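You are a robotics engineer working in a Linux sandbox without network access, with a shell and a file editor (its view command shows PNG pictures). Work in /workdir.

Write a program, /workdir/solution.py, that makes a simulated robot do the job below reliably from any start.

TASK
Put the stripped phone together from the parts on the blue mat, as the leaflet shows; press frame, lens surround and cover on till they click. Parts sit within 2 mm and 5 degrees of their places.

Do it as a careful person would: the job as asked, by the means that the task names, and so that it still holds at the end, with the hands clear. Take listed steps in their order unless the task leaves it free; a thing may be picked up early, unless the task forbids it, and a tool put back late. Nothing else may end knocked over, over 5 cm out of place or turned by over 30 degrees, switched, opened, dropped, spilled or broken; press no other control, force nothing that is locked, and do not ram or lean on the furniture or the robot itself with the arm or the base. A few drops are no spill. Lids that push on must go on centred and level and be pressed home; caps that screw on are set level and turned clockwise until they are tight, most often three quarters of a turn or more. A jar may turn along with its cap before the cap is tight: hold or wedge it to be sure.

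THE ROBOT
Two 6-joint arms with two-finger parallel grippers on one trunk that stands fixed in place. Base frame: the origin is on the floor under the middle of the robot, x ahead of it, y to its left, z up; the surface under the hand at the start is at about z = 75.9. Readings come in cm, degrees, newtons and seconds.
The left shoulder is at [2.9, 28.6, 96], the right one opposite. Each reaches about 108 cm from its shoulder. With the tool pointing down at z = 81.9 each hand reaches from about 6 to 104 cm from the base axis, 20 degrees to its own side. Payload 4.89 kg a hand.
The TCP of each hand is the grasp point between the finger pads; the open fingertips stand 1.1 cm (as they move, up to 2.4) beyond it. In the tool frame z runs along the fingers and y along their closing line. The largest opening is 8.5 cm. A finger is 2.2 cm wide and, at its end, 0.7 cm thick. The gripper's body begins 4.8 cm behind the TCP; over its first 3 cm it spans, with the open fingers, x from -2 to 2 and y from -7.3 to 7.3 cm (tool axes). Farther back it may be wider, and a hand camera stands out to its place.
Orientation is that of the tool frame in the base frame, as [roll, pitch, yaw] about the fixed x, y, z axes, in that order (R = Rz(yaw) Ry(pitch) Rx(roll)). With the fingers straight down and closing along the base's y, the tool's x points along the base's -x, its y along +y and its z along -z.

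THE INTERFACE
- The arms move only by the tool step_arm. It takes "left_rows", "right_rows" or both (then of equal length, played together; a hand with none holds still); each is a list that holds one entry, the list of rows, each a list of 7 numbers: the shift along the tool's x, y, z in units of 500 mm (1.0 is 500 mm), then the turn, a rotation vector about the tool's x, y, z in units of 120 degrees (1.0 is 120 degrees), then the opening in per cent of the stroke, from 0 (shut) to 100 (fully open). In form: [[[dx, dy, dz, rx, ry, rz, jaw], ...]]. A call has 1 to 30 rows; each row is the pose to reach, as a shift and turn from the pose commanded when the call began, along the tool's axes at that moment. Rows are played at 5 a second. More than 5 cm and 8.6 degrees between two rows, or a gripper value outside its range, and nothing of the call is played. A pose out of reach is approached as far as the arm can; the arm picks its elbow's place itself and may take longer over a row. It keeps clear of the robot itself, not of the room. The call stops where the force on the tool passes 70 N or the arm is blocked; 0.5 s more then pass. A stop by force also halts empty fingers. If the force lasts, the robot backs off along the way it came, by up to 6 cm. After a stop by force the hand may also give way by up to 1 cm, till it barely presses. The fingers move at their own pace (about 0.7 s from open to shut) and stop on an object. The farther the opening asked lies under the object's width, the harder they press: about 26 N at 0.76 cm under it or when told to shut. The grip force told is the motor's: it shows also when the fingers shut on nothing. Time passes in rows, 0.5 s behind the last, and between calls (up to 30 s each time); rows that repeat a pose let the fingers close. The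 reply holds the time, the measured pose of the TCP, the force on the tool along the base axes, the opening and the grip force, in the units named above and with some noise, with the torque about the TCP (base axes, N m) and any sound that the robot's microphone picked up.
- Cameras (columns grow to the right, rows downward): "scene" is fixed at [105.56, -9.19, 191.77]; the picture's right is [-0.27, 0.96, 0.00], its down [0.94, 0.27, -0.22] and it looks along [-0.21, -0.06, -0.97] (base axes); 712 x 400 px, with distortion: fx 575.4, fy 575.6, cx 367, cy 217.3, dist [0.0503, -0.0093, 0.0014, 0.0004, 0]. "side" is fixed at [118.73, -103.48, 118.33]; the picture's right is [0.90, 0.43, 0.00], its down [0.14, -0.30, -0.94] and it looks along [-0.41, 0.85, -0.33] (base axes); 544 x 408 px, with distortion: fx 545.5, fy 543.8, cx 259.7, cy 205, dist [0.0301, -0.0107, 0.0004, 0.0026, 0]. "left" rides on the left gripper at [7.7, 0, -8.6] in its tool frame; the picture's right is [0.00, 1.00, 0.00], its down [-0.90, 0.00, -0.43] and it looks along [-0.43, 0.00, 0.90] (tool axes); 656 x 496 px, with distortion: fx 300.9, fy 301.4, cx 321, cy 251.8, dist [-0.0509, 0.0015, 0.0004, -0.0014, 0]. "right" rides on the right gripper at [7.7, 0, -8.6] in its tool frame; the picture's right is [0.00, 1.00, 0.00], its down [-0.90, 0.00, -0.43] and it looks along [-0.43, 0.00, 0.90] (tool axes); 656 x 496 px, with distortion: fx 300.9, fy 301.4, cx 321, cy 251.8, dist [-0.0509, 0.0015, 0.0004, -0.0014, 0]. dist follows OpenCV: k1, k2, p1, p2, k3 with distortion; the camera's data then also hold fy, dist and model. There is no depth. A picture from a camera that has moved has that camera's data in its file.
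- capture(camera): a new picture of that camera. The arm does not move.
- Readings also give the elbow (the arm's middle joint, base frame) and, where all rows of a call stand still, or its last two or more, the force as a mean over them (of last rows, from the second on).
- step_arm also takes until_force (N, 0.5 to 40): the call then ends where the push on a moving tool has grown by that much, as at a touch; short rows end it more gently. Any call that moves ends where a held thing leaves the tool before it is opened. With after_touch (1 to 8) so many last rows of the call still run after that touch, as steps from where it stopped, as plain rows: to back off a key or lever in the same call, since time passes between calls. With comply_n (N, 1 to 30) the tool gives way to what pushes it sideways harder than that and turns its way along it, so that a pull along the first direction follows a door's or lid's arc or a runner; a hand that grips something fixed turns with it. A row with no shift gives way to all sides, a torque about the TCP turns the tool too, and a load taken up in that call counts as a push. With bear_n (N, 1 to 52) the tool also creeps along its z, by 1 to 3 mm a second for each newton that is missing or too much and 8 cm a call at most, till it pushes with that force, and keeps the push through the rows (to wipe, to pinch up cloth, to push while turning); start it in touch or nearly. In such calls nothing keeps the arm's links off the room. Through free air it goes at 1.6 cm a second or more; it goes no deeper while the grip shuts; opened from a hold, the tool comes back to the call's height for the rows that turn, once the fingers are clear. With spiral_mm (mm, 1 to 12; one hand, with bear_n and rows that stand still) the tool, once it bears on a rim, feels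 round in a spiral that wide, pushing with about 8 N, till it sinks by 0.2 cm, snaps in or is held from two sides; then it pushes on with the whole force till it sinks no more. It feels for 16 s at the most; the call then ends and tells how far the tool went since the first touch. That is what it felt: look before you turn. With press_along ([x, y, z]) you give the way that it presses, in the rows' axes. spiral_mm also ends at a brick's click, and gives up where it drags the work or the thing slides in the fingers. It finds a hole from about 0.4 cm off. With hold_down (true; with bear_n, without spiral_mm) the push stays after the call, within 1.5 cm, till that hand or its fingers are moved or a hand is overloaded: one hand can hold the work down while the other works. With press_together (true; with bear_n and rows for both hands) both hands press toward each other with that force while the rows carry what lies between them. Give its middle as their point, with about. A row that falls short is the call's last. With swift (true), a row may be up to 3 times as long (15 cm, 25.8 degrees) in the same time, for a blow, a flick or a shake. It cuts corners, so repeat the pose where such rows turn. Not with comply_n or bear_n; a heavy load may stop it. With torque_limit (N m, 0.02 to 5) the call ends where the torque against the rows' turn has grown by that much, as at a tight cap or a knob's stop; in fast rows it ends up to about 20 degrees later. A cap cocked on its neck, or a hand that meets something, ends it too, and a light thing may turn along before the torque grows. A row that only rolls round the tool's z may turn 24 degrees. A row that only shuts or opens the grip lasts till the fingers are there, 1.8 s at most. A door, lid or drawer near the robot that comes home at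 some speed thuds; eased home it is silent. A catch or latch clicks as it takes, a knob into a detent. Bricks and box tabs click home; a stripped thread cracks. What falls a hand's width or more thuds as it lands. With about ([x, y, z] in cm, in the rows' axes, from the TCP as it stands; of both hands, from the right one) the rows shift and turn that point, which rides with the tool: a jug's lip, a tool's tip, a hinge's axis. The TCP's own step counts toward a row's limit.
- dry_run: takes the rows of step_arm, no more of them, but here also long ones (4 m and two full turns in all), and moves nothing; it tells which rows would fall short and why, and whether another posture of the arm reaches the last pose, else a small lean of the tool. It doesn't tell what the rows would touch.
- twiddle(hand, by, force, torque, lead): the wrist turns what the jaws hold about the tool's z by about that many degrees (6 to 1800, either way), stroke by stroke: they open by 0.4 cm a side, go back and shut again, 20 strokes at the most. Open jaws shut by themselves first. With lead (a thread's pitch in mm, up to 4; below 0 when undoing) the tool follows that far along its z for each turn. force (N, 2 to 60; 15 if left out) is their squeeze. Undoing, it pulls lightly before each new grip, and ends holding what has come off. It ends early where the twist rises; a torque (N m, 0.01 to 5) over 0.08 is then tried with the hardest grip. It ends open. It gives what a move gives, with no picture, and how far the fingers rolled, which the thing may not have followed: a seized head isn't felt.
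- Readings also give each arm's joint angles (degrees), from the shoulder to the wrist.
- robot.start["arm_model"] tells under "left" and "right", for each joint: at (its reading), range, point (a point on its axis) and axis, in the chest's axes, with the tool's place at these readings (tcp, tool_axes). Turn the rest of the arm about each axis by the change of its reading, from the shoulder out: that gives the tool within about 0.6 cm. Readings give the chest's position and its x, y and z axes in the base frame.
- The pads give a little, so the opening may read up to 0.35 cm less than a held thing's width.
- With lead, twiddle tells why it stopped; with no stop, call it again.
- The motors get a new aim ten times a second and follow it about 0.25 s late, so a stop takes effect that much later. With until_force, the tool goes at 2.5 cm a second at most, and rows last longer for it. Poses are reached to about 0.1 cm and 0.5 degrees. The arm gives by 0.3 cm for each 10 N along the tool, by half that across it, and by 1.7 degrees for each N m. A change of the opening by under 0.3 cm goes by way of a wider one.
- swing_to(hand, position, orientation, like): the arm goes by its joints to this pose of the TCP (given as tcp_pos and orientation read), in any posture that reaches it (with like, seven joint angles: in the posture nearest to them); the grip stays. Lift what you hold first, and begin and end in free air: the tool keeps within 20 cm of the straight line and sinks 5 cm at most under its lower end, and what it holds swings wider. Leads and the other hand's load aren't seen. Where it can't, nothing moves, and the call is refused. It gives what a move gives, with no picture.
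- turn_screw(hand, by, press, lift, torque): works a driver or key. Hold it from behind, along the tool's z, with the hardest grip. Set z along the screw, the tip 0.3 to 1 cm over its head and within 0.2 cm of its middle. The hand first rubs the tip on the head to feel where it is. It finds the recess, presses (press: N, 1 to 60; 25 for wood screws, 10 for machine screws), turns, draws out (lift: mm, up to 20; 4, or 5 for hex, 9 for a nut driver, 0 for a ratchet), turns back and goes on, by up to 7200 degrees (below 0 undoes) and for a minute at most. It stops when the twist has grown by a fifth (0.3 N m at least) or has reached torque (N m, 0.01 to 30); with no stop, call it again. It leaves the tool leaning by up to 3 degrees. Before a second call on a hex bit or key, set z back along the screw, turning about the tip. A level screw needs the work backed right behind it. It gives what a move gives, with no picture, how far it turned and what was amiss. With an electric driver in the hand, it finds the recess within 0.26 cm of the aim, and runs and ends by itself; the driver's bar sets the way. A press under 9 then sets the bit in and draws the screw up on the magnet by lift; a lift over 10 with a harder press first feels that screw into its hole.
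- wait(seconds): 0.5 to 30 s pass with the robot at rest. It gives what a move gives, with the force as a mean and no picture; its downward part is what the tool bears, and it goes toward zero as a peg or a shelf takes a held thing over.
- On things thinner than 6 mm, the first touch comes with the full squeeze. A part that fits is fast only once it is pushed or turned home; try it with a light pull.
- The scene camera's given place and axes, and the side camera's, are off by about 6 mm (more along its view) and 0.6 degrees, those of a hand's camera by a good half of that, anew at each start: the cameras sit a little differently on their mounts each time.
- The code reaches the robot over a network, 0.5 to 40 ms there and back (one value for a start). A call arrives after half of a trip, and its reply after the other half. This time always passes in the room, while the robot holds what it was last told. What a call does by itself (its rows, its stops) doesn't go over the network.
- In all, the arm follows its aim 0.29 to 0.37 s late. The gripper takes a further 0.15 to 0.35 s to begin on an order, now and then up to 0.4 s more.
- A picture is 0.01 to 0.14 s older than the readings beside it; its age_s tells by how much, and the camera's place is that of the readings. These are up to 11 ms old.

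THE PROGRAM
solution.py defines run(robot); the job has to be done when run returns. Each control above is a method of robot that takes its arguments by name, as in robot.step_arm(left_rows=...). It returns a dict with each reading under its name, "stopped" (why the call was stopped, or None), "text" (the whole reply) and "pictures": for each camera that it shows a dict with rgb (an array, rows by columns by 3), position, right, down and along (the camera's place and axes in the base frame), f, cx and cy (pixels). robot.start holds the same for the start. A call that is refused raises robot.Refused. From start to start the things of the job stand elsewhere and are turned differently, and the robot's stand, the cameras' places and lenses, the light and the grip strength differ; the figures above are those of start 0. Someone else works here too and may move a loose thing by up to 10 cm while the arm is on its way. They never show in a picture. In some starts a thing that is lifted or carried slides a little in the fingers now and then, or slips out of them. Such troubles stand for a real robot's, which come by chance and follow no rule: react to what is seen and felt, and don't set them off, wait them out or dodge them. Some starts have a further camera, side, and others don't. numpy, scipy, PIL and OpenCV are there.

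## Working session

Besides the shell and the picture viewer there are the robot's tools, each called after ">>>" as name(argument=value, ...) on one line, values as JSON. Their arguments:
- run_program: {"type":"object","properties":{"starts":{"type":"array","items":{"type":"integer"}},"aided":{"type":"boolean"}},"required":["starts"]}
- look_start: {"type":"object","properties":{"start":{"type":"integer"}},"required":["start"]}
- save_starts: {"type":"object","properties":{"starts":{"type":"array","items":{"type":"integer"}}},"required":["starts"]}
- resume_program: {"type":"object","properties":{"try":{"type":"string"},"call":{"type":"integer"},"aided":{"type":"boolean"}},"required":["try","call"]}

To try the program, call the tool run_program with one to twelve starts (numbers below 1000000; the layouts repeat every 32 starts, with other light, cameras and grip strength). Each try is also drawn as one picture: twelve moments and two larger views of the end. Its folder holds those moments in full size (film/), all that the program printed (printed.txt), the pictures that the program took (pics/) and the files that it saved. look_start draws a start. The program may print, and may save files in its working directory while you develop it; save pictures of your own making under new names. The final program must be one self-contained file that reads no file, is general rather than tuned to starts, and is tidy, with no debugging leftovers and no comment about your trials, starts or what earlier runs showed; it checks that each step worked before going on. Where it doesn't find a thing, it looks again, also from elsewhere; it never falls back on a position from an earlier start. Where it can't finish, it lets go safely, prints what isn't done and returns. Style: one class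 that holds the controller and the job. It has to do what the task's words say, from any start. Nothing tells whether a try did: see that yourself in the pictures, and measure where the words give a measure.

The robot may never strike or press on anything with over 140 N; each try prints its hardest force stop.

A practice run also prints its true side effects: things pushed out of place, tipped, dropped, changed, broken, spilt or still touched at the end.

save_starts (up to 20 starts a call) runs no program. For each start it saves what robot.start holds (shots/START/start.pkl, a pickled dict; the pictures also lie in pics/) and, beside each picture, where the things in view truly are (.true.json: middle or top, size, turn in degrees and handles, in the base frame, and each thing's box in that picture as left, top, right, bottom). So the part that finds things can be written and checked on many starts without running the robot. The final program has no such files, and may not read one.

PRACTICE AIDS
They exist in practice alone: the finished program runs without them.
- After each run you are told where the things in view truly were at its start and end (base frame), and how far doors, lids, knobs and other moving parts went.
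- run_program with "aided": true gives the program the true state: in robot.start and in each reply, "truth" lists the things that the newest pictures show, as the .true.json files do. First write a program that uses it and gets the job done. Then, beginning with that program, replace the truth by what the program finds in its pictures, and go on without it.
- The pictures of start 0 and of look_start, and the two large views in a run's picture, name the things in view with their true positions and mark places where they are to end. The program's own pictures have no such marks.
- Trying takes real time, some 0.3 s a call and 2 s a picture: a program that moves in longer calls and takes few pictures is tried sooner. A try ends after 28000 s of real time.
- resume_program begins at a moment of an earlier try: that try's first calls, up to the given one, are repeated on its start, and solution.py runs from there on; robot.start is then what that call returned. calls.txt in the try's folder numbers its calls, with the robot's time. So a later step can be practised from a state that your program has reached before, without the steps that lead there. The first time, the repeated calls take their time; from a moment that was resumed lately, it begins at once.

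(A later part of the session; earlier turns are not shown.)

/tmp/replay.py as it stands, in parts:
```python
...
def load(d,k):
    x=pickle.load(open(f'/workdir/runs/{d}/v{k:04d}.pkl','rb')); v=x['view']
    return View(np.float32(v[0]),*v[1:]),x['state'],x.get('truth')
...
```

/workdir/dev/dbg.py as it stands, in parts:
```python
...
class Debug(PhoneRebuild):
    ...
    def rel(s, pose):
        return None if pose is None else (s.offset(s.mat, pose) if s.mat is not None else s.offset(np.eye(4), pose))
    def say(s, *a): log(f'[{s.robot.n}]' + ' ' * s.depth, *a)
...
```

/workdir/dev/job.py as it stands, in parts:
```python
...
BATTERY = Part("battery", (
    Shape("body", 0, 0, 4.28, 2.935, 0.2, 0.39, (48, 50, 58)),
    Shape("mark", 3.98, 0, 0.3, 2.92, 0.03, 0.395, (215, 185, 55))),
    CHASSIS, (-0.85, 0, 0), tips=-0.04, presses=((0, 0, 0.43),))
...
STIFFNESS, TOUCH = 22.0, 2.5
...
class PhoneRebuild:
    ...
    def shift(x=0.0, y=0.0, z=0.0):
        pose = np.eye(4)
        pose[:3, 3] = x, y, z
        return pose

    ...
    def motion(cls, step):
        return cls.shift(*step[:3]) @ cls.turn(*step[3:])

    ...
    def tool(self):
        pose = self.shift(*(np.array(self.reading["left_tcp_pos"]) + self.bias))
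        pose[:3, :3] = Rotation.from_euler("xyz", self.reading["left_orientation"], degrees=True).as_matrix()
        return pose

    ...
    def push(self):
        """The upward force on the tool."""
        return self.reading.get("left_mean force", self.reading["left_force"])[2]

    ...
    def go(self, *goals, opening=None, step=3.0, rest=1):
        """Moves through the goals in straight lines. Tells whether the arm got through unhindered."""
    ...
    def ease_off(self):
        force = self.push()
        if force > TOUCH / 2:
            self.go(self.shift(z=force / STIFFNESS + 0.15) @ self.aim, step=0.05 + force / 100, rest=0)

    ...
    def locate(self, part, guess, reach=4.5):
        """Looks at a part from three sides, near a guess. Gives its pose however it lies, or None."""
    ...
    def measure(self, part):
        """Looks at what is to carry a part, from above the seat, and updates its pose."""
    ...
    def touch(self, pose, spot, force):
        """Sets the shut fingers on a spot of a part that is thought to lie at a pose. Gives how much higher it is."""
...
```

```bash
cd /workdir; sed -n 800,1200p dev/job.py; cat dev/dbg.py; cat dev/mk.py
```

```text
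                if not poses:
                    return None
        if not views:
            return None
        fits = [fit for pose in poses for fit in self.refine(part, pose, views) if fit[0] > 0.36]
        fits.sort(key=lambda fit: self.doubt(part, fit[1], guess) - fit[0])
        return next((pose for merit, pose in fits if not self.mistaken(part, pose, merit)), None)

    def find(self, part):
        """Looks for a part where it was last, then all over the mat, then on the phone if it has been carried."""
        last = self.poses.get(part.name)
        pose = None if last is None else self.locate(part, last)
        if pose is None:
            self.survey()
            if self.poses.get(part.name) is not last:
                pose = self.locate(part, self.poses[part.name])
        if pose is None and self.hold is not None:
            pose = self.locate(part, self.mat, 9) if not self.near_seat(part, last) else last
        return pose

    # ---- taking a part

    def grips(self, part, pose):
        """Ways to grip a part: their cost, the pose of the middle between the fingertips, and the width."""
        body = part.shapes[0]
        depth = np.clip(pose[2, 3] - self.mat[2, 3] - MAT_LEVEL - 0.03, -0.02, 0.3)
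        for side in (0, 180, 90, -90):
            half_length, half_width = (body.half_y, body.half_x) if side % 180 else (body.half_x, body.half_y)
            if 2 * half_width > STROKE - 0.6:
                continue
            face, cost = pose @ self.turn(z=side), 5 * bool(side % 180)
            seated = self.seat(part) @ self.turn(z=side) @ self.shift(z=2.7) @ DOWN
            detour = abs(self.twist(face @ DOWN)[0]) / 15 + 20 * (not self.allowed(seated))
            slope = np.arcsin(face[2, 1])
            for roll in np.linspace(0, slope, 1 + int(abs(slope) / 0.06)):
                cos, sin = np.cos(roll), abs(np.sin(roll))
                tips = body.z / 2 * cos - half_width * sin - body.z + part.tips
                for along in np.linspace(-1, 1, 7) * max(0.9, 0.7 * half_length):
                    yield (cost + detour + 60 * sin + 2 * abs(along), face @ self.shift(along, 0, body.z / 2)
                           @ self.turn(x=-np.degrees(roll)) @ self.shift(z=tips), 2 * half_width * cos + body.z * sin)
            for lean in range(10, 60, 5):
                rise, height = np.tan(np.radians(lean)), depth + body.z / 2
                corner = (min(height / rise, 2 * FINGER_HALF) - height * rise) / 2
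                for skew in range(-30, 31, 10) if half_width < 1.5 else (0,):
                    cos, sin = np.cos(np.radians(skew)), abs(np.sin(np.radians(skew)))
                    yield (cost + 30 + 1.5 * abs(skew), face @ self.turn(z=skew) @ self.shift(corner, 0, -depth)
                           @ self.turn(y=lean) @ self.shift(-FINGER_HALF), 2 * (half_width * cos + half_length * sin))

    def grasp(self, part, pose, plain=False):
        """The best pose of the tool to grip a part, the width there, and by how much other things keep it up."""
        costs, tips, widths = (np.array(column) for column in zip(*self.grips(part, pose)))
        costs += [self.tilt(tip) for tip in tips]
        lifts = np.zeros(len(costs))
        if not plain:
            corners = np.array([self.apply(tip, self.fingers(width, FINGER_GAP)) for tip, width in zip(tips, widths)])
            lifts = np.maximum((self.ground(corners, part, 0.05) - corners[..., 2]).max(axis=1), 0)
            costs += 100 * lifts + 300 * np.maximum(lifts - 0.12, 0)
            for failed in self.failed_grasps:
                costs += 15 * (np.abs(tips - failed)[:, :3].max(axis=(1, 2)) < 0.4)
        for index in np.argsort(costs):
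            tool = tips[index] @ self.shift(z=self.fingertip(widths[index])) @ DOWN
            if self.allowed(tool):
                return tool, widths[index], lifts[index]
        return None, None, None

    def pick(self, part, pose):
        """Grips a part and lifts it. Tells whether it is in the hand."""
        self.disturbed |= self.on_phone(pose)
        tool, width, lift = self.grasp(part, pose)
        if tool is None or not self.travel(self.shift(z=lift + 0.5) @ tool, opening=width + 2 * FINGER_GAP):
            return False
        if not self.feel(tool[2, 3] + 0.1, TOUCH):
            self.settle(tool, 0.12, 0.03)
        hold = np.linalg.inv(tool) @ pose
        hold[::2, 3] = (np.linalg.inv(self.tool()) @ pose)[::2, 3]
        short = max(self.tool()[2, 3] - tool[2, 3], lift)
        narrow = min(width, 2 * np.abs(hold[1, :2]).round() @ (part.shapes[0].half_x, part.shapes[0].half_y))
        if short < lift + 0.25:
            self.grip(narrow - (0.65 if short < 0.12 else 0.35))
            if self.reading["left_finger_force"] > 3 and narrow - 0.3 < self.width() < width + 0.3:
                self.held, self.hold = part, hold
                if self.go(self.shift(z=1.0) @ self.aim, step=0.4):
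                    self.check_hold()
                    return True
        self.failed_grasps.append(tool @ DOWN @ self.shift(z=-self.fingertip(width)))
        self.let_go()
        return False

    def check_hold(self):
        """Sees how the part sits in the fingers; a large one also shows if it has slid or tipped."""
        view, across = self.look(), np.abs(self.hold[1, :2])
        snug = (*(0.3 - 0.27 * across), 0.02, *(0.1 + 0.4 * across), 0.5)
        pose, share = self.fit(self.held, view.tool @ self.hold, [view], snug)
        if self.held.shapes[0].half_x > 1.5:
            slid = self.fit(self.held, view.tool @ self.hold, [view], FREE, (12, 8, 4, 2.5, 1.5))
            if slid[1] > share + 0.08:
                pose, share = slid
        if share > 0.55:
            self.hold = np.linalg.inv(view.tool) @ pose

    def let_go(self):
        if self.held:
            self.poses[self.held.name], self.held = self.resting(self.held, self.tool() @ self.hold), None
        self.grip(self.width() + 0.6)
        self.go(self.shift(z=1.0) @ self.aim, step=0.5, rest=0)

    def free_spot(self):
        """Where the held part can lie flat and within easy reach: on the bare mat on its way, or else on a pad."""
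        part, here = self.held, self.levelled(self.tool() @ self.hold, 0.0)
        places = self.apply(self.mat, [(x, y, MAT_LEVEL) for x in np.arange(-11, 11.1, 0.5) for y in range(-22, 23)])
        body = self.footprint(part, 3 + int(1.5 * part.shapes[0].half_y)) @ here[:3, :3].T
        fingers = self.fingers(2 * part.shapes[0].half_y, FINGER_GAP) @ here[:3, :3].T
        points = places[:, None] + np.vstack([body, fingers])
        costs = sum(weight * (self.ground(points, part, margin) > points[..., 2] + 0.03).any(axis=1)
                    for margin, weight in ((0.3, 1000), (0.8, 6), (1.5, 3)))
        costs += 1000 * (self.outside(MAT, self.apply(np.linalg.inv(self.mat), points)) > -0.4).any(axis=1)
        costs = costs + sum(np.linalg.norm((places - end[:3, 3])[:, :2], axis=1) for end in (here, self.seat(part)))
        spots = [self.shift(*(place - here[:3, 3])) @ here for place in places[costs.argsort()[:(costs < 1000).sum()]]]
        spots += [pose for pad, pose in self.pads if pad in self.pads_of(part)]
        spots += [spot @ self.turn(z=180) for spot in spots]
        return next((spot for spot in spots if self.allowed(spot @ np.linalg.inv(self.hold))
                     and self.posture(spot @ self.shift(z=3) @ DOWN)[0] > 1.5), self.resting(part, here))

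    def set_down(self):
        """Lays the held part down flat, to be gripped anew."""
        tool = self.free_spot() @ np.linalg.inv(self.hold)
        if self.travel(self.shift(z=self.fingers_stop(tool) + 0.4) @ tool):
            self.feel(tool[2, 3] - 0.3, TOUCH)
        self.let_go()

    def fingers_stop(self, tool):
        """How far above a pose of the tool the fingertips meet what is under them."""
        corners = self.apply(tool, (0, 0, self.fingertip(self.width())) - self.fingers(self.width(), -0.1))
        return max(0.0, (self.ground(corners, self.held) - corners[:, 2]).max())

    # ---- putting a part in

    def measure(self, part):
        """Looks at what is to carry a part, from above the seat, and updates its pose."""
        base = part.base
        self.travel(self.seat(part) @ self.shift(1.5, 0, 4.8) @ DOWN, opening=STROKE)
        view = self.look()
        pose, share = self.fit_widely(base, self.poses[base.name], [view], SLIDING)
        if share > 0.45:
            self.poses[base.name] = pose
        self.earlier = self.earlier or (self.poses.get(part.name), [*self.overview, view])

    def seating(self):
        """The pose of the tool that puts the held part in its seat, if the hand is upright and reaches there."""
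        tool = self.seat(self.held) @ np.linalg.inv(self.hold)
        return tool if self.tilt(tool) < 5 and self.allowed(tool) else None

    def put_in(self):
        """Lowers the held part into its seat as far as the fingers go, and lets go. Tells whether it got there."""
        part = self.held
        if self.seating() is None or not self.travel(self.shift(z=part.rim + 0.9) @ self.seating()):
            return False
        self.check_hold()
        tool = self.seating()
        if tool is None or not self.settle(self.shift(z=part.rim + 0.25) @ tool, 0.06, 0.15):
            return False
        self.settle(self.shift(z=self.fingers_stop(tool) - 0.08) @ tool, 0.03, 0.1)
        self.let_go()
        self.poses[part.name] = self.seat(part)
        return True

    def touch(self, pose, spot, force):
        """Sets the shut fingers on a spot of a part that is thought to lie at a pose. Gives how much higher it is."""
        top = self.apply(pose, spot)
        tool = self.shift(*top) @ self.turn(z=self.yaw(self.mat)) @ self.shift(z=self.fingertip(0)) @ DOWN
        if self.opening or np.abs(self.offset(tool, self.aim)[:2]).max() > 0.1 or self.push() > 2 * force:
            self.ease_off()
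            self.travel(self.shift(z=0.5) @ tool, opening=0)
        self.feel(tool[2, 3] - 0.25 - force / STIFFNESS, force)
        return self.tip_height() - top[2]

    def press(self, part):
        """Presses a part home, harder only till it clicks. Gives how high it stands, and whether it is in."""
        due = [other for other in LEAFLET[LEAFLET.index(part)::-1] if other.clicks] if part.clicks else []
        height = self.touch(self.seat(part), part.presses[0], TOUCH)
        if height < 0.2 and self.catches < len(due):
            for other, spot in [(other, spot) for other in due for spot in other.presses]:
                if self.catches < len(due):
                    self.press_on(other, spot, len(due))
            height = self.touch(self.seat(part), part.presses[0], TOUCH)
        self.ease_off()
        return height, abs(height) < FLUSH * (1.5 if part.clicks else 1) and self.catches >= len(due)

    def press_on(self, part, spot, catches):
        """Presses on a spot of a part with growing force, till so many catches hold."""
        self.touch(self.seat(part), spot, TOUCH)
        for force in (5, 8, 12, 18):
            if self.catches < catches:
                self.feel(self.aim[2, 3] - 0.5, force)

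    def slide(self, part, pose):
        """Drags a part that lies at a pose to its seat with the fingertips, and rubs it round till it sinks in."""
        self.touch(pose, part.presses[0], 3.5)
        end = self.levelled(self.seat(part), 0.0) @ np.linalg.inv(self.levelled(pose, 0.0)) @ self.aim
        angles = np.arange(1, 25) * np.pi / 4
        spiral = [self.shift(*(0.016 * angle * np.array([np.cos(angle), np.sin(angle)]))) @ end for angle in angles]
        self.go(end, *spiral, end, step=0.25)
        self.ease_off()
        self.poses[part.name] = self.seat(part)

    def install(self, part):
        """Takes a part from wherever it lies to its seat, over again till it is felt to be in."""
        self.failed_grasps, slides, proud = [], 0, False
        self.earlier = self.hold = None
        for _ in range(12):
            if self.held:
                self.set_down()
            self.measure(part)
            pose = self.locate(part, self.seat(part), 1.2) if proud else self.find(part)
            if pose is None and proud:
                pose = self.seat(part) @ self.shift(z=part.rim / 2)
            if pose is None:
                continue
            self.poses[part.name], proud = pose, False
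            if self.near_seat(part, pose) and slides < 2:
                slides += 1
                self.slide(part, pose)
            elif self.pick(part, pose) and self.put_in():
                slides = 0
            else:
                if self.failed_grasps and not self.held and len(self.failed_grasps) % 3 == 0:
                    self.survey()
                continue
            height, home = self.press(part)
            if not home and height > -FLUSH:
                self.slide(part, self.seat(part))
                height, home = self.press(part)
            if home:
                self.done.append(part.name)
                return True
            proud = height > -FLUSH
        return False

    def assemble(self):
        """Goes by the leaflet. If the fingers had to reach into the chassis, its parts are felt again at the end."""
        self.survey()
        inner = LEAFLET[:LEAFLET.index(FRAME)]
        for _ in range(2 * len(LEAFLET)):
            if self.disturbed and self.loose()[:1] == [FRAME]:
                self.done = [part.name for part in inner if self.press(part)[1]]
                self.disturbed = False
            if not self.loose() or not self.install(self.loose()[0]):
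                break

    def finish(self):
        """Lays down what is still held, takes the hand away, and tells how far the job has come."""
        if self.held:
            self.set_down()
        if self.mat is not None:
            self.travel(self.mat @ self.shift(-10, 5, 22) @ DOWN, opening=STROKE)
        missing = [part.name for part in self.loose()]
        print("Not in place: " + ", ".join(missing) + "." if missing else "The phone is put together.")

    def run(self):
        try:
            if self.find_chassis():
                self.assemble()
        except self.robot.Refused as refusal:
            print(f"The robot refused a call: {refusal}")
        self.finish()


def run(robot):
    PhoneRebuild(robot).run()


# ======== debug wrapper (development only)
import pickle, time, json, os, sys, traceback
np.set_printoptions(suppress=True, precision=3, linewidth=220)
CFG = json.load(open('/workdir/dev/cfg.json'))
def log(*a):
    with open('log.txt', 'a') as f: f.write(' '.join(str(x) for x in a) + '\n')
class Proxy:
    def __init__(s, r): s.r = r; s.start = r.start; s.Refused = r.Refused; s.n = 0; s.last = None; s.truth = r.start.get('truth'); s.hook = None
    def __getattr__(s, name):
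        f = getattr(s.r, name)
        def call(**kw):
            if s.hook and name == 'step_arm': s.hook(kw)
            out = f(**kw); s.n += 1
            if out.get('truth'): s.truth = out['truth']
            if name != 'capture':
                with open('steps.txt', 'a') as h:
                    h.write(f"{s.n} t={out.get('clock')} p={out.get('left_tcp_pos')} o={out.get('left_orientation')} F={out.get('left_mean force', out.get('left_force'))} M={out.get('left_moment')} w={out.get('left_grip_width')} g={out.get('left_finger_force')} from={np.round(s.job.aim[:3,3]-s.job.bias,2)} rows={len(kw.get('left_rows',[[]])[0])}\n")
                extra = [l for l in out['text'].split('\n') if not any(l.startswith(k) for k in ('left_', 'right_', 'clock', 'chest', 'left joints allow', 'right joints allow'))]
                extra = ' | '.join(l for l in extra if l.strip())
                if out['stopped'] or extra: log(f'  [{s.n}] TEXT', out['stopped'], extra[:400])
            return out
        return call
NAMES = {p.name: p for p in LEAFLET}
class Debug(PhoneRebuild):
    depth = 0
    def rel(s, pose):
        return None if pose is None else (s.offset(s.mat, pose) if s.mat is not None else s.offset(np.eye(4), pose))
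    def say(s, *a): log(f'[{s.robot.n}]' + ' ' * s.depth, *a)
    def look(s):
        v = s._view = super().look(); s.k = s.robot.n
        pickle.dump(dict(view=(v.rgb.astype(np.uint8), *v[1:]), state=s.state(), truth=s.robot.truth), open(f'v{s.k:04d}.pkl', 'wb'))
        if s.robot.truth and s.mat is not None:
            things = s.robot.truth['things'] if isinstance(s.robot.truth, dict) else s.robot.truth
            cur = {t['name']: (t['centre'], t.get('yaw'), t.get('tilt'), t.get('foot_top_z')) for t in things if 'size' in t}
            old = s.__dict__.setdefault('_truth', {})
            for k, t in cur.items():
                if k in old and old[k] != t: s.say('   TRUTH', k, t)
            old.update(cur)
        return v
    def state(s):
        d = {k: v for k, v in s.__dict__.items() if k not in ('robot', 'reading', 'depth', 'overview', 'earlier') and not k.startswith('_')}
        return d | {'pads': [(tuple(a), b) for a, b in s.pads], 'held': s.held and s.held.name}
    def fit(s, part, pose, views, spread, *a, **k):
        p, share = super().fit(part, pose, views, spread, *a, **k)
        if not s.quiet: s.say(f'fit {part.name} v{s.k} n={len(views)} share={share:.2f}', s.rel(p), 'moved', s.offset(pose, p))
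        s._fit = part, p, views[-1]
        return p, share
    quiet = 0
    def fit_widely(s, part, pose, views, spread):
        s.quiet += 1; p, share = super().fit_widely(part, pose, views, spread); s.quiet -= 1
        s.say(f'fitw {part.name} v{s.k} share={share:.2f}', s.rel(p), 'moved', s.offset(pose, p)); s._fit = part, p, views[-1]
        return p, share
    def reconcile(s, *a):
        r = super().reconcile(*a); s.say('fix', s.offset(np.eye(4), s.mount_fix), 'pose', s.offset(np.eye(4), r)); return r
    def mistaken(s, part, pose, merit):
        s.quiet += 1; r = super().mistaken(part, pose, merit); s.quiet -= 1
        s.say(f'VETO {merit:.2f}' if r else f'accept {merit:.2f}', s.rel(pose)); return r
    def draw(s, part=None, p=None, v=None):
        if part is None: part, p, v = s._fit
        pts = s.contour(part, p, v)[0]
        if len(pts):
            px = s.project(v, s.apply(p, pts)); lo = np.maximum(px.min(0) - 25, 0).astype(int); hi = (px.max(0) + 25).astype(int)
            im = v.rgb[lo[1]:hi[1], lo[0]:hi[0], ::-1].astype(np.uint8); z = max(1, int(640 / max(im.shape)))
            im = cv2.resize(im, None, fx=z, fy=z, interpolation=cv2.INTER_CUBIC)
            for q in px: cv2.circle(im, tuple(np.rint(((q - lo + .5) * z - .5) * 16).astype(int).tolist()), 14, (0, 0, 255), -1, cv2.LINE_AA, 4)
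            cv2.imwrite(f'f{s.k:04d}_{part.name.replace(" ", "_")}.jpg', im)
    def measure(s, part):
        r = super().measure(part); s.draw(); return r
    def check_hold(s):
        r = super().check_hold(); s.draw(); s.say('hold', s.offset(DOWN, s.hold) if s.held else None); return r
    def locate(s, part, guess, *a):
        s.depth += 1; r = super().locate(part, guess, *a); s.depth -= 1
        if r is not None: s.draw(part, r, s._view)
        s.say('locate', part.name, '->', s.rel(r), None if r is None else r[:3, 3]); return r
    def refine(s, *a):
        s.quiet += 1; r = super().refine(*a); s.quiet -= 1; b = max(r, key=lambda f: f[0]); s.say(f'refine {b[0]:.2f}', s.rel(b[1])); return r
    def search(s, part, view, plane, *a, **k):
        f = super().search(part, view, plane, *a, **k)
        if s.tilt(plane) < 1: s.say(f'search {part.name}', *[f'{sc:.2f}@{s.rel(p)[[0,1,2,5]].round(1)}' for sc, p in f[:3]])
        return f
    def grasp(s, part, pose, plain=False):
        r = super().grasp(part, pose, plain)
        if not plain: s.say('grasp', None if r[0] is None else (s.offset(pose, r[0] @ DOWN), round(float(r[1]), 2), round(float(r[2]), 2)))
        return r
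    def settle(s, goal, *a, **k):
        n = s.robot.n; r = super().settle(goal, *a, **k)
        s.say(f'settle x{s.robot.n-n} err', s.tool()[:3, 3] - goal[:3, 3], s.offset(goal, s.tool())[3:], f'F={s.push():.1f}'); return r
    def feel(s, lowest, force, *a, **k):
        n = s.robot.n; r = super().feel(lowest, force, *a, **k)
        s.say(f'feel({force}) {r} x{s.robot.n-n} tips={s.tip_height()-s.mat[2,3]:.3f} at', s.rel(s.tool())[:2], s.reading.get('left_mean force'), 'catches', s.catches); return r
    def grip(s, o, *a, **k):
        r = super().grip(o, *a, **k); s.say(f'grip {o:.2f} -> {s.width()} g={s.reading["left_finger_force"]} F={s.reading.get("left_mean force")} tips={s.tip_height()-s.mat[2,3]:.3f}'); return r
    def attend(s):
        held = s.held; r = super().attend()
        if held and not s.held: s.say('!!! LOST', held.name, s.rel(s.poses[held.name]))
        return r
    def install(s, part):
        pickle.dump(dict(state=s.state(), overview=[(v.rgb.astype(np.uint8), *v[1:]) for v in s.overview], n=s.robot.n, start={k: v for k, v in s.robot.start.items() if k != 'pictures'}), open(f'state_{LEAFLET.index(part)}.pkl', 'wb'))
        s.say('=== INSTALL', part.name, 't', s.reading['clock'])
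        if CFG.get('stop') == LEAFLET.index(part): return False
        return super().install(part)
def wrap(name):
    def method(s, *a, **k):
        s.depth += 1; r = getattr(super(Debug, s), name)(*a, **k); s.depth -= 1
        shown = s.rel(r) if isinstance(r, np.ndarray) and r.shape == (4, 4) else r
        s.say(name.upper(), getattr(a[0], 'name', '') if a else '', '->', shown); return r
    setattr(Debug, name, method)
for name in CFG['wrap']:
    if hasattr(PhoneRebuild, name): wrap(name)
def run(robot):
    t = time.time(); P = Proxy(robot)
    try:
        if CFG.get('resume'):
            d = pickle.load(open(CFG['resume'], 'rb')); P.start = d['start']; P.n = d['n']
            J = Debug(P); P.job = J; J.__dict__.update(d['state']); J.pads = [(Shape(*a), b) for a, b in J.pads]; J.held = NAMES.get(J.held)
            J.overview = [View(np.float32(v[0]), *v[1:]) for v in d.get('overview', [])]
            if 'left_tcp_pos' in robot.start: J.reading = robot.start
            else: J.go()
            if CFG.get('exp'):
                exec(open(CFG['exp']).read(), globals() | {'J': J})
            else:
                for part in J.loose():
                    if not J.install(part): break
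                J.finish()
        else:
            J = Debug(P); P.job = J
            if CFG.get('exp'): exec(open(CFG['exp']).read(), globals() | {'J': J})
            else: J.run()
    except Exception:
        log(traceback.format_exc()); print(traceback.format_exc()[-600:])
    print('calls', P.n, 'clock', J.reading['clock'], 'catches', J.catches, f'real {time.time()-t:.0f}s')
import sys,json
cfg=dict(wrap=['calibrate','survey','pick','set_down','free_spot','put_in','press','slide','nudge'])
for a in sys.argv[1:]:
    if '=' in a:
        k,v=a.split('=',1); cfg[k]=int(v) if v.lstrip('-').isdigit() else v
json.dump(cfg,open('/workdir/dev/cfg.json','w'))
s=open('/workdir/dev/job.py').read()
if 'final' not in sys.argv: s+=open('/workdir/dev/dbg.py').read()
open('/workdir/solution.py','w').write(s)
```

```bash
cd /workdir; ls runs/; ls runs/021_start38 | head -30; grep -n "INSTALL battery" runs/021_start38/log.txt; awk '/INSTALL battery/{f=1} f' runs/021_start38/log.txt | grep -v "search\|refine" | cut -c1-220 | head -130
```

```text
018_start0
018_start1
018_start10
018_start12
018_start13
018_start19
018_start25
018_start5
019_start0
019_start10
019_start13
019_start14
019_start19
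019_start2
019_start25
019_start3
019_start7
019_start9
020_start37
021_start14
021_start19
021_start2
021_start25
021_start3
021_start36
021_start38
021_start40
021_start48
021_start54
021_start60
021_start62
calls.txt
f0029_chassis.jpg
f0035_logic_board.jpg
f0043_logic_board.jpg
f0045_logic_board.jpg
f0058_logic_board.jpg
f0064_small_camera.jpg
f0072_small_camera.jpg
f0081_logic_board.jpg
f0087_small_camera.jpg
f0095_small_camera.jpg
f0097_small_camera.jpg
f0121_logic_board.jpg
f0127_large_camera.jpg
f0136_large_camera.jpg
f0138_large_camera.jpg
f0160_chassis.jpg
f0166_socket_board.jpg
f0176_socket_board.jpg
f0178_socket_board.jpg
f0198_chassis.jpg
f0204_vibration_motor.jpg
f0212_vibration_motor.jpg
f0214_vibration_motor.jpg
f0238_chassis.jpg
f0244_loudspeaker.jpg
f0252_loudspeaker.jpg
f0254_loudspeaker.jpg
f0274_chassis.jpg
f0280_battery.jpg
265:[271] === INSTALL battery t 507.8
[271] === INSTALL battery t 507.8
[274]    TRUTH phone loudspeaker ([71.3, 21.3, 78.3], -89.0, 0, [78.1, 78.6])
[274] fitw chassis v274 share=1.00 [ 0.076  0.002  0.    -0.    -0.     0.1  ] moved [ 0.012  0.006 -0.    -0.    -0.    -0.002]
[280]  accept 0.91 [ -2.565 -12.489  -0.82   -0.     -0.     -0.212]
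[280] locate battery -> [ -2.565 -12.489  -0.82   -0.     -0.     -0.212] [75.249  6.474 77.285]
[280]  grasp (array([ 0.   ,  0.   ,  1.892,  0.   , -0.   ,  0.   ]), 5.87, 0.0)
[284]  feel(2.5) False x3 tips=-0.586 at [ -2.489 -12.434] [-0.26, -0.21, -0.09] catches 0
[286]  settle x2 err [-0.014  0.015 -0.024] [-0.1    0.1   -0.106] F=0.0
[287]  grip 5.22 -> 5.88 g=22.4 F=[0.21, 0.15, 0.29] tips=-0.871
[289]     TRUTH phone battery ([75.3, 6.5, 78.6], -90.0, 0, [78.3, 78.8])
[289]  fit battery v289 n=1 share=1.19 [ -2.581 -12.386   0.252   0.099   0.011   0.118] moved [ 0.015  0.007  0.004 -0.007  0.023  0.104]
[289]  fit battery v289 n=1 share=0.88 [ -2.655 -12.416   0.303   3.882   0.01   -0.04 ] moved [-0.059 -0.022  0.055  3.775  0.021 -0.055]
[289]  hold [ 0.032  0.007 -1.865 -0.007  0.023  0.104]
[289] PICK battery -> True
  [290] TEXT stopped in row 7 (left hand): the held thing left the tool; the commanded pose is now the measured one stopped in row 7 (left hand): the held thing left the tool; the commanded pose is now the measured one
[290]  !!! LOST battery [-1.44  -5.64  -1.02   0.     0.    -0.002]
[290] PUT_IN  -> False
[293]    TRUTH phone battery ([76.2, 11.4, 77.8], -89.0, 6, [77.3, 78.3])
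[293] fitw chassis v293 share=1.00 [ 0.067 -0.015  0.    -0.    -0.     0.096] moved [-0.009 -0.017 -0.    -0.    -0.    -0.003]
[299]  accept 0.68 [-1.656 -7.464 -0.469  3.722  0.118  0.786]
[299] locate battery -> [-1.656 -7.464 -0.469  3.722  0.118  0.786] [76.141 11.502 77.635]
[299]  grasp (array([ 0.   ,  0.   ,  1.892, -0.   ,  0.   ,  0.   ]), 5.87, 0.55)
[306]  feel(2.5) True x6 tips=-0.073 at [-1.642 -7.661] [0.15, -0.7, 2.06] catches 0
[307]  grip 5.52 -> 5.68 g=5.2 F=[-0.63, 0.5, 4.5] tips=-0.238
  [308] TEXT stopped in row 4 (left hand): the held thing left the tool; the commanded pose is now the measured one stopped in row 4 (left hand): the held thing left the tool; the commanded pose is now the measured one
[308]  !!! LOST battery [-1.624 -7.454 -1.62   0.     0.     0.891]
[309]  grip 6.05 -> 6.08 g=0.1 F=[0.08, 0.04, -0.05] tips=0.204
[310] PICK battery -> False
[313]    TRUTH phone battery ([76.2, 11.4, 77.1], -89.0, 8, [76.5, 77.7])
[313] fitw chassis v313 share=1.00 [ 0.075 -0.023  0.    -0.    -0.     0.099] moved [ 0.008 -0.008  0.    -0.    -0.     0.002]
[319]  accept 0.74 [-1.604 -7.619 -1.182 -8.004  0.21   0.379]
[319] locate battery -> [-1.604 -7.619 -1.182 -8.004  0.21   0.379] [76.193 11.347 76.923]
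[319]  grasp (array([ 0.   , -0.179,  1.47 ,  8.004,  0.   ,  0.   ]), 5.87, 1.94)
[327]  feel(2.5) True x7 tips=-0.100 at [-1.621 -7.609] [0.04, -0.89, 2.44] catches 0
[328]  grip 5.52 -> 5.61 g=0.5 F=[-0.73, 0.19, 4.39] tips=-0.213
[329]  grip 6.21 -> 6.28 g=0.1 F=[0.16, 0.14, 0.17] tips=-0.058
[330] PICK battery -> False
[333]    TRUTH phone battery ([76.2, 11.4, 77.1], -90.0, 8, [76.5, 77.7])
[333] fitw chassis v333 share=1.00 [ 0.073 -0.003  0.    -0.    -0.     0.073] moved [-0.002  0.02   0.     0.    -0.    -0.026]
[339]  accept 0.71 [-1.589 -7.636 -1.184 -8.005  0.304  0.308]
[339] locate battery -> [-1.589 -7.636 -1.184 -8.005  0.304  0.308] [76.208 11.329 76.921]
[339]  grasp (array([-2.996, -0.179,  1.47 ,  8.004,  0.   , -0.   ]), 5.87, 1.93)
[345]  feel(2.5) True x5 tips=0.186 at [-4.64  -7.668] [-0.38, -0.49, 1.93] catches 0
[346]  grip 5.52 -> 5.64 g=3.1 F=[-0.76, 2.19, 5.32] tips=0.139
[347]  !!! LOST battery [-1.549 -7.625 -1.62   0.     0.     0.309]
[348]  grip 6.11 -> 6.1 g=0.2 F=[-0.08, 0.06, -0.15] tips=0.964
[349] PICK battery -> False
[356] SURVEY  -> None
[358] fitw chassis v358 share=0.99 [ 0.079  0.014  0.    -0.    -0.     0.117] moved [ 0.006  0.017  0.     0.    -0.     0.045]
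[364]  accept 0.73 [-1.608 -7.631 -1.196 -7.57   0.172  0.413]
[364] locate battery -> [-1.608 -7.631 -1.196 -7.57   0.172  0.413] [76.189 11.335 76.908]
[364]  grasp (array([-0.999, -0.172,  1.493,  7.569, -0.   , -0.   ]), 5.87, 1.93)
[373]  feel(2.5) True x8 tips=-0.127 at [-2.614 -7.603] [-0.49, -0.83, 3.21] catches 0
[374]  grip 5.52 -> 5.68 g=2.5 F=[-1.1, 1.23, 6.01] tips=-0.276
[375]  grip 6.28 -> 6.27 g=0.1 F=[-0.04, 0.18, 0.19] tips=-0.118
[376] PICK battery -> False
[379]    TRUTH socket board ([71.3, 18.7, 78.3], -90.0, 0, [78.1, 78.6])
[379]    TRUTH vibration motor ([71.8, 16.3, 78.3], -90.0, 0, [78.1, 78.5])
[379] fitw chassis v379 share=0.99 [ 0.068  0.075  0.     0.    -0.    -0.11 ] moved [-0.011  0.061  0.     0.    -0.    -0.227]
[385]  accept 0.72 [-1.596 -7.63  -1.182 -8.051  0.377  0.286]
[385] locate battery -> [-1.596 -7.63  -1.182 -8.051  0.377  0.286] [76.201 11.336 76.923]
[385]  grasp (array([-1.997, -0.18 ,  1.468,  8.05 , -0.   , -0.   ]), 5.87, 1.93)
[394]  feel(2.5) True x8 tips=-0.127 at [-3.615 -7.659] [-0.81, -0.34, 3.8] catches 0
[395]  grip 5.52 -> 5.61 g=3.1 F=[-1.11, 2.0, 5.06] tips=-0.282
[396]  !!! LOST battery [-1.635 -7.608 -1.62   0.     0.     0.422]
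[397]  grip 6.15 -> 6.15 g=0.0 F=[-0.18, -0.17, -0.12] tips=0.601
[398] PICK battery -> False
[401]    TRUTH large camera ([84.5, 21.1, 78.4], -91.0, 0, [78.1, 78.6])
[401] fitw chassis v401 share=1.00 [ 0.093  0.063  0.     0.    -0.    -0.056] moved [ 0.025 -0.013  0.     0.    -0.     0.054]
[407]  accept 0.71 [-1.617 -7.624 -1.187 -7.953  0.289  0.338]
[407] locate battery -> [-1.617 -7.624 -1.187 -7.953  0.289  0.338] [76.18  11.341 76.918]
[407]  grasp (array([ 0.999, -0.178,  1.473,  7.952, -0.   ,  0.   ]), 5.87, 1.95)
[415]  feel(2.5) True x7 tips=-0.104 at [-0.612 -7.652] [-0.1, -0.1, 3.29] catches 0
[416]  grip 5.52 -> 5.65 g=2.4 F=[-0.39, 1.88, 4.85] tips=-0.225
[417]  grip 6.25 -> 6.28 g=0.1 F=[0.15, 0.33, 0.21] tips=-0.069
[418] PICK battery -> False
[421]     TRUTH large camera ([84.5, 21.0, 78.4], -91.0, 0, [78.1, 78.6])
[425] SURVEY  -> None
[427] fitw chassis v427 share=1.00 [ 0.093  0.055  0.     0.    -0.    -0.07 ] moved [ 0.001 -0.008  0.     0.    -0.    -0.014]
[433]  accept 0.73 [-1.605 -7.632 -1.178 -7.617  0.407  0.325]
[433] locate battery -> [-1.605 -7.632 -1.178 -7.617  0.407  0.325] [76.192 11.334 76.926]
[433]  grasp (array([ 1.997, -0.173,  1.49 ,  7.616, -0.   ,  0.   ]), 5.87, 1.93)
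[441]  feel(2.5) True x7 tips=-0.137 at [ 0.433 -7.611] [0.38, -0.91, 2.95] catches 0
[442]  grip 5.52 -> 5.66 g=2.3 F=[-0.62, 2.09, 5.41] tips=-0.209
[443]  grip 6.26 -> 6.26 g=0.0 F=[-0.12, 0.46, 0.07] tips=-0.059
[444] PICK battery -> False
[447] fitw chassis v447 share=0.99 [ 0.077  0.067  0.     0.    -0.    -0.06 ] moved [-0.017  0.012  0.     0.    -0.     0.009]
[453]  accept 0.74 [-1.607 -7.634 -1.184 -7.917  0.35   0.27 ]
[453] locate battery -> [-1.607 -7.634 -1.184 -7.917  0.35   0.27 ] [76.19  11.332 76.92 ]
[453]  grasp (array([-2.996, -0.178,  1.475,  7.916,  0.   , -0.   ]), 5.87, 1.92)
[460]  feel(2.5) True x6 tips=0.072 at [-4.565 -7.61 ] [1.27, -0.02, 2.21] catches 0
[461]  grip 5.52 -> 5.61 g=1.2 F=[1.61, 0.95, 3.38] tips=-0.205
[462]  grip 6.21 -> 6.24 g=0.0 F=[0.12, 0.08, -0.13] tips=-0.059
[463] PICK battery -> False
[466]    TRUTH phone chassis ([77.8, 19.0, 78.2], -90.0, 0, [77.9, 78.4])
[466] fitw chassis v466 share=1.00 [ 0.057  0.055  0.     0.    -0.    -0.04 ] moved [-0.02  -0.013  0.     0.    -0.     0.02 ]
[472]  accept 0.74 [-1.622 -7.639 -1.218 -8.067 -0.232  0.276]
[472] locate battery -> [-1.622 -7.639 -1.218 -8.067 -0.232  0.276] [76.175 11.327 76.887]
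[472]  grasp (array([ 2.996, -0.18 ,  1.467,  8.067, -0.   ,  0.   ]), 5.87, 1.97)
[480]  feel(2.5) True x7 tips=-0.061 at [ 1.374 -7.587] [-0.09, -0.4, 2.42] catches 0
[481]  grip 5.52 -> 5.58 g=2.5 F=[-0.49, 1.65, 4.85] tips=-0.240
[482]  grip 6.18 -> 6.27 g=0.1 F=[0.27, 0.15, 0.22] tips=-0.071
[483] PICK battery -> False
[486]     TRUTH phone loudspeaker ([71.3, 21.3, 78.3], -90.0, 0, [78.1, 78.6])
[486]     TRUTH phone chassis ([77.9, 19.0, 78.2], -90.0, 0, [77.9, 78.4])
[490] SURVEY  -> None
[492] fitw chassis v492 share=0.99 [ 0.074  0.044  0.     0.    -0.    -0.106] moved [ 0.017 -0.011  0.     0.    -0.    -0.066]
[498]  accept 0.71 [-1.602 -7.628 -1.194 -7.696  0.193  0.236]
[498] locate battery -> [-1.602 -7.628 -1.194 -7.696  0.193  0.236] [76.195 11.338 76.91 ]
[498]  grasp (array([ 0.   , -0.174,  1.486,  7.696, -0.   ,  0.   ]), 5.87, 1.93)
[506]  feel(2.5) True x7 tips=-0.131 at [-1.684 -7.622] [0.85, 0.26, 2.35] catches 0
[507]  grip 5.52 -> 5.64 g=2.5 F=[-0.91, 2.32, 4.89] tips=-0.262
[508]  grip 6.24 -> 6.28 g=0.1 F=[-0.1, 0.07, 0.07] tips=-0.103
[509] PICK battery -> False
[512] fitw chassis v512 share=0.99 [ 0.044  0.065  0.001  0.    -0.    -0.024] moved [-0.03   0.022  0.     0.    -0.     0.082]
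[518]  accept 0.71 [-1.618 -7.621 -1.189 -7.419  0.359  0.268]
[518] locate battery -> [-1.618 -7.621 -1.189 -7.419  0.359  0.268] [76.179 11.345 76.916]
[518]  grasp (array([-1.997, -0.17 ,  1.501,  7.418, -0.   ,  0.   ]), 5.87, 1.91)
[526]  feel(2.5) True x7 tips=-0.118 at [-3.586 -7.601] [-0.41, -0.54, 3.78] catches 0
[527]  grip 5.52 -> 5.66 g=2.3 F=[-0.79, 1.69, 4.84] tips=-0.237
[528]  grip 6.26 -> 6.23 g=0.2 F=[-0.24, 0.0, 0.4] tips=-0.085
[529] PICK battery -> False
```

```bash
cd /workdir; grep "PRESS" runs/021_start19/log.txt | cut -c1-150; grep PRESS runs/021_start36/log.txt | cut -c1-150; cat /tmp/brief.sh; df -h /workdir | tail -1
```

```text
[66] PRESS logic board -> (np.float64(0.0025899671020397363), True)
[106] PRESS small camera -> (np.float64(-6.451175258348485e-05), True)
[141] PRESS large camera -> (np.float64(-0.008092131019495241), True)
[181] PRESS socket board -> (np.float64(-0.019561076493715746), True)
[218] PRESS vibration motor -> (np.float64(-0.007355673715196076), True)
[260] PRESS loudspeaker -> (np.float64(0.03739949520742414), True)
[295] PRESS battery -> (np.float64(0.01609518253553688), True)
[330] PRESS inner frame -> (np.float64(-0.015217532709812076), True)
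[369] PRESS lens surround -> (np.float64(0.031629103801563474), True)
[411] PRESS cover -> (np.float64(0.0010909609486304817), True)
[63] PRESS logic board -> (np.float64(-0.02037441368133841), True)
[123] PRESS small camera -> (np.float64(2.4753791691978222e-05), True)
[181] PRESS large camera -> (np.float64(-0.0181868798129301), True)
[232] PRESS socket board -> (np.float64(-0.022254569488751486), True)
[265] PRESS vibration motor -> (np.float64(-0.008168209882725819), True)
[296] PRESS loudspeaker -> (np.float64(0.004203235266828642), True)
[326] PRESS battery -> (np.float64(0.1792004736016679), np.False_)
[333] PRESS battery -> (np.float64(0.18920047360167302), np.False_)
[350] PRESS battery -> (np.float64(0.009191761902314965), True)
[357] PRESS logic board -> (np.float64(0.014191593368380495), True)
[364] PRESS small camera -> (np.float64(0.00438842425420205), True)
[371] PRESS large camera -> (np.float64(0.00938829850353784), True)
[377] PRESS socket board -> (np.float64(0.014191898462144081), True)
[383] PRESS vibration motor -> (np.float64(0.034191837152249605), True)
[389] PRESS loudspeaker -> (np.float64(0.004191953772476609), True)
[396] PRESS battery -> (np.float64(0.01919176190232008), True)
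[439] PRESS inner frame -> (np.float64(-0.021231739691046414), True)
[474] PRESS lens surround -> (np.float64(0.017491049469612108), True)
[513] PRESS cover -> (np.float64(0.004195687689261263), True)
#!/bin/bash
# usage: brief.sh RUN [starts]
cd /workdir/runs; r=$1; shift
for d in $(if [ $# -gt 0 ]; then for s in "$@"; do echo ${r}_start$s; done; else ls -d ${r}_start*; fi); do echo "#### $d"
grep -E "INSTALL|LOST|PICK|PUT_IN|PRESS |SLIDE|SET_DOWN|TEXT|locate.*None|SURVEY|Traceback|NUDGE" $d/log.txt | sed -E 's/^ *\[[0-9]+\] *//; s/np.float64\((-?[0-9]\.[0-9]{2})[0-9e-]*\)/\1/; s/np\.//g; s/logic board|small camera|large camera|socket board|vibration motor|loudspeaker|battery|inner frame|lens surround|cover//; s/ +-> +/ /; s/=== INSTALL +t ([0-9]+).*/|\1:/; s/TEXT None heard: //; s/TEXT stopped in row.*held thing left.*/<left>/; /hardest press of base.*stops so far: [0-9]+$/d; s/TEXT stopped in row ([0-9]+).{13}: (.{20}).*/<\2>/; s/TEXT None left hand out of reach.*/<reach>/; s/PICK True/P/; s/PICK False/p-FAIL/; s/PUT_IN True/I/; s/PUT_IN False/i/; s/SET_DOWN None/D/; s/SLIDE None/S/; s/PRESS \((.*), True_?\)/\1/; s/PRESS \((.*), False_?\)/\1!/; s/SURVEY None/survey/; s/locate None None/notfound/; s/!!! LOST +\[ *([-0-9.]+) +([-0-9.]+).*/LOST(\1,\2)/' | tr '\n' ' ' | cut -c1-1200; echo; done
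/dev/vda        252G  6.0G   76G   8% /
```

```bash
cd /workdir/runs/021_start38; ls f03*; ls pics | head -5; python3 - <<'E'
import pickle, cv2, numpy as np
ims=[]
for k in (315,317,319,293):
    try:
        d=pickle.load(open(f'v{k:04d}.pkl','rb')); ims.append(d['view'][0][...,::-1])
    except Exception as e: print(k,e)
while len(ims)<4: ims.append(ims[-1])
cv2.imwrite('/tmp/a.png', np.vstack([np.hstack(ims[:2]),np.hstack(ims[2:4])]))
E
```

```text
f0313_chassis.jpg
f0319_battery.jpg
f0333_chassis.jpg
f0339_battery.jpg
f0358_chassis.jpg
f0364_battery.jpg
f0379_chassis.jpg
f0385_battery.jpg
000_left.json
000_left.png
000_right.json
000_right.png
000_scene.json
```

View /tmp/a.png

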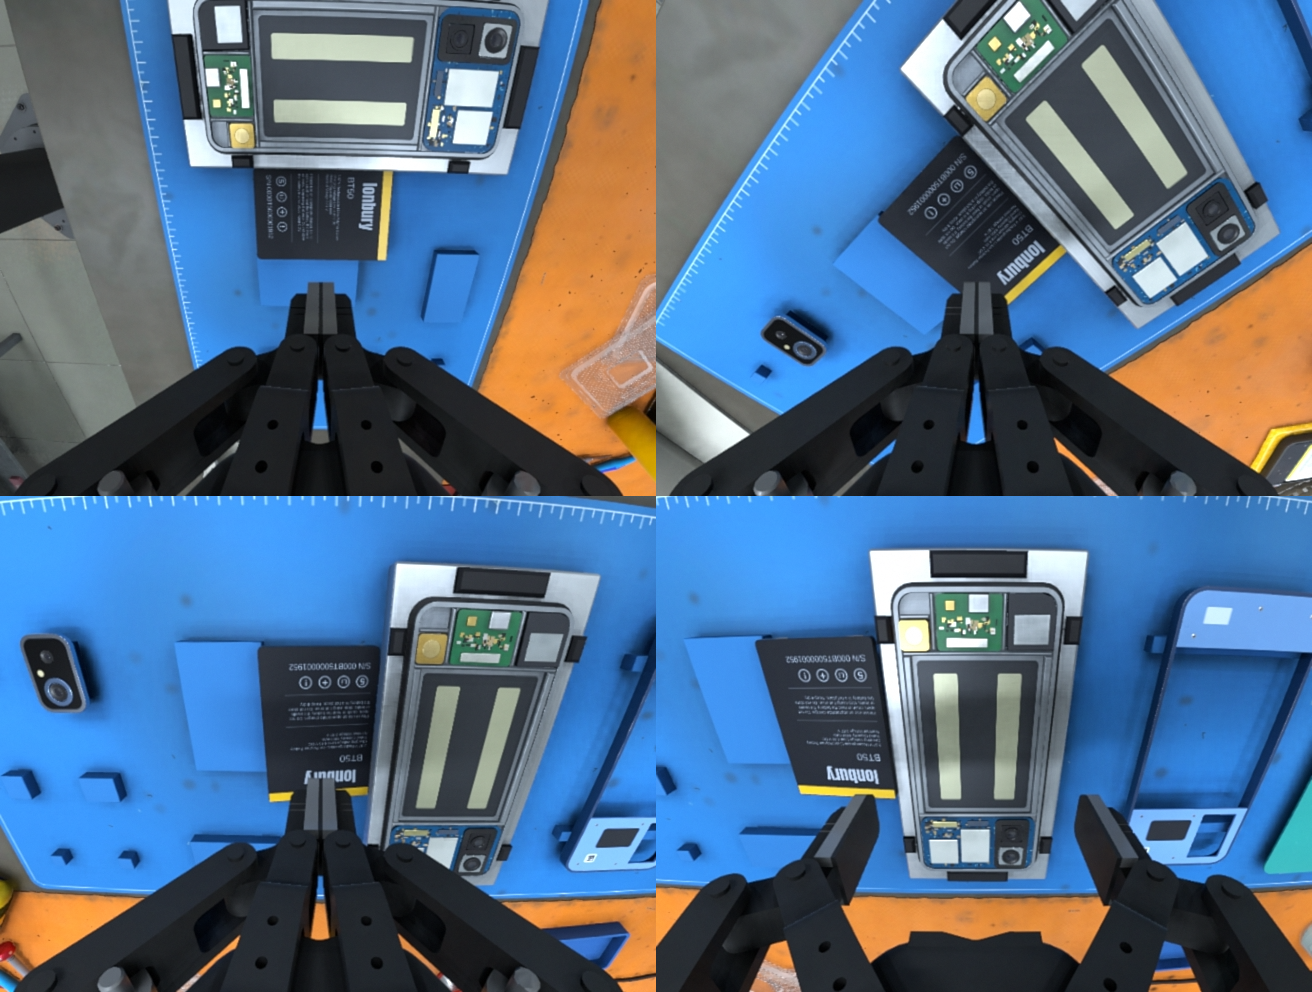

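```bash
cd /workdir; cat /tmp/edlib.py; sed -n 325,335p runs/021_start38/calls.txt | cut -c1-160; cat > dev/exp_drag.py <<'E'
part = BATTERY
pose = J.mat @ J.motion([-1.6, -7.63, -1.18, -8, 0.2, 0.3])
J.poses[part.name] = pose
J.aim = J.tool(); J.opening = 6.2
J.earlier = (None, [])
J.go(J.shift(z=1) @ J.aim)
J.touch(pose, part.presses[0], 3.5)
way = J.mat[:3, :3] @ np.array([-0.9, -4.9, 0])
n = 13
for i in range(n):
    J.go(J.shift(*(way / n)[:2], (J.push() - 3.5) / STIFFNESS) @ J.aim, step=0.25, rest=2)
    J.say('drag', J.rel(J.tool())[:3], J.reading.get('left_mean force'), J.reading['left_moment'])
J.ease_off()
J.measure(part)
J.locate(part, pose @ J.shift(0, -2, 0))
E
python3 dev/mk.py resume=/workdir/runs/021_start38/state_6.pkl exp=/workdir/dev/exp_drag.py
```

```text
p='/workdir/dev/job.py'; s=open(p).read()
def rep(a,b,n=1):
    global s
    assert s.count(a)==n,(s.count(a),a); s=s.replace(a,b)
def between(a,b,new):
    global s
    i=s.index(a); j=s.index(b,i); s=s[:i]+new+s[j:]
def save():
    open(p,'w').write(s)
    for i,l in enumerate(s.split('\n')):
        if len(l)>120: print('long',i+1,len(l))
325 611.0 s step_arm
326 612.4 s step_arm
327 613.8 s step_arm
328 615.5 s step_arm
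329 617.5 s step_arm
330 618.5 s step_arm
331 619.4 s step_arm
332 622.2 s step_arm
333 622.2 s capture
334 628.0 s step_arm
335 628.1 s capture
```

>>> resume_program(try="021_start38", call=330, aided=true)

```text
start 38: the program ran to its end; ended at 661 s after 26 calls; force stops 0; side effects: none; picture: runs/022_start38/film.png
truly, at the start (base frame, cm): logic board middle [85.6, 6.0, 77.5], turned -90.0 degrees; large camera middle [86.3, -1.8, 77.5], turned -90.0 degrees; small camera middle [86.3, -6.8, 77.5], turned -90.0 degrees; socket board middle [80.3, -1.8, 77.5], turned -90.0 degrees; phone loudspeaker middle [80.3, -7.3, 77.5], turned -90.0 degrees; vibration motor middle [73.3, -7.3, 77.5], turned -90.0 degrees; phone battery middle [75.3, 6.5, 77.5], turned -90.0 degrees; inner frame middle [77.8, 31.8, 77.6], turned -90.0 degrees; lens surround middle [73.3, -1.8, 77.5], turned -90.0 degrees; teal phone cover middle [79.6, 43.3, 77.4], turned -90.0 degrees; phone rebuild leaflet middle [69.2, -36.1, 89.2], turned -104.0 degrees; glue remover switch middle [92.8, -16.7, 78.7], slid to 0.0 (shut 0.0, open 0.6); phone chassis middle [77.8, 19.0, 78.2], turned -90.0 degrees; electric glue remover middle [93.3, -17.2, 77.2], turned -38.0 degrees; blue repair mat middle [77.8, 19.0, 77.1], turned -90.0 degrees; opened phone middle [96.1, -30.2, 76.6], turned -9.0 degrees
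truly, at the end (base frame, cm): logic board middle [83.2, 16.6, 78.3], turned -90.0 degrees; large camera middle [84.1, 18.6, 78.4], turned -90.0 degrees; small camera middle [82.3, 18.6, 78.4], turned -90.0 degrees; socket board middle [70.9, 16.1, 78.3], turned -90.0 degrees; phone loudspeaker middle [70.9, 18.9, 78.3], turned -90.0 degrees; vibration motor middle [71.4, 13.8, 78.3], turned -90.0 degrees; phone battery middle [76.6, 16.5, 78.3], turned -90.0 degrees; inner frame middle [77.5, 29.7, 77.6], turned -90.0 degrees; lens surround middle [72.9, -4.3, 77.5], turned -90.0 degrees; teal phone cover middle [79.3, 41.2, 77.4], turned -90.0 degrees; phone chassis middle [77.5, 16.5, 78.2], turned -90.0 degrees; blue repair mat middle [77.4, 16.6, 77.1], turned -90.0 degrees; phone rebuild leaflet middle [69.2, -36.1, 89.2], turned -104.0 degrees; glue remover switch middle [92.8, -16.7, 78.7], slid to 0.0 (shut 0.0, open 0.6); electric glue remover middle [93.3, -17.2, 77.2], turned -38.0 degrees; solder reel middle [102.2, 25.0, 77.1], turned -90.0 degrees
truly, parts that move: glue remover switch slides from 0 (shut) to 6 (open) mm: 0 at the start, 0 to 0 on the way, 0 at the end; screwdriver swivel turns from 0 (shut) to 360 (open) degrees: 0 at the start, 0 to 0 on the way, 0 at the end; glue remover rod turns from 0 (shut) to 360 (open) degrees: 0 at the start, 0 to 0 on the way, 0 at the end
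calls 297 clock 661.1 catches 0 real 80s
```

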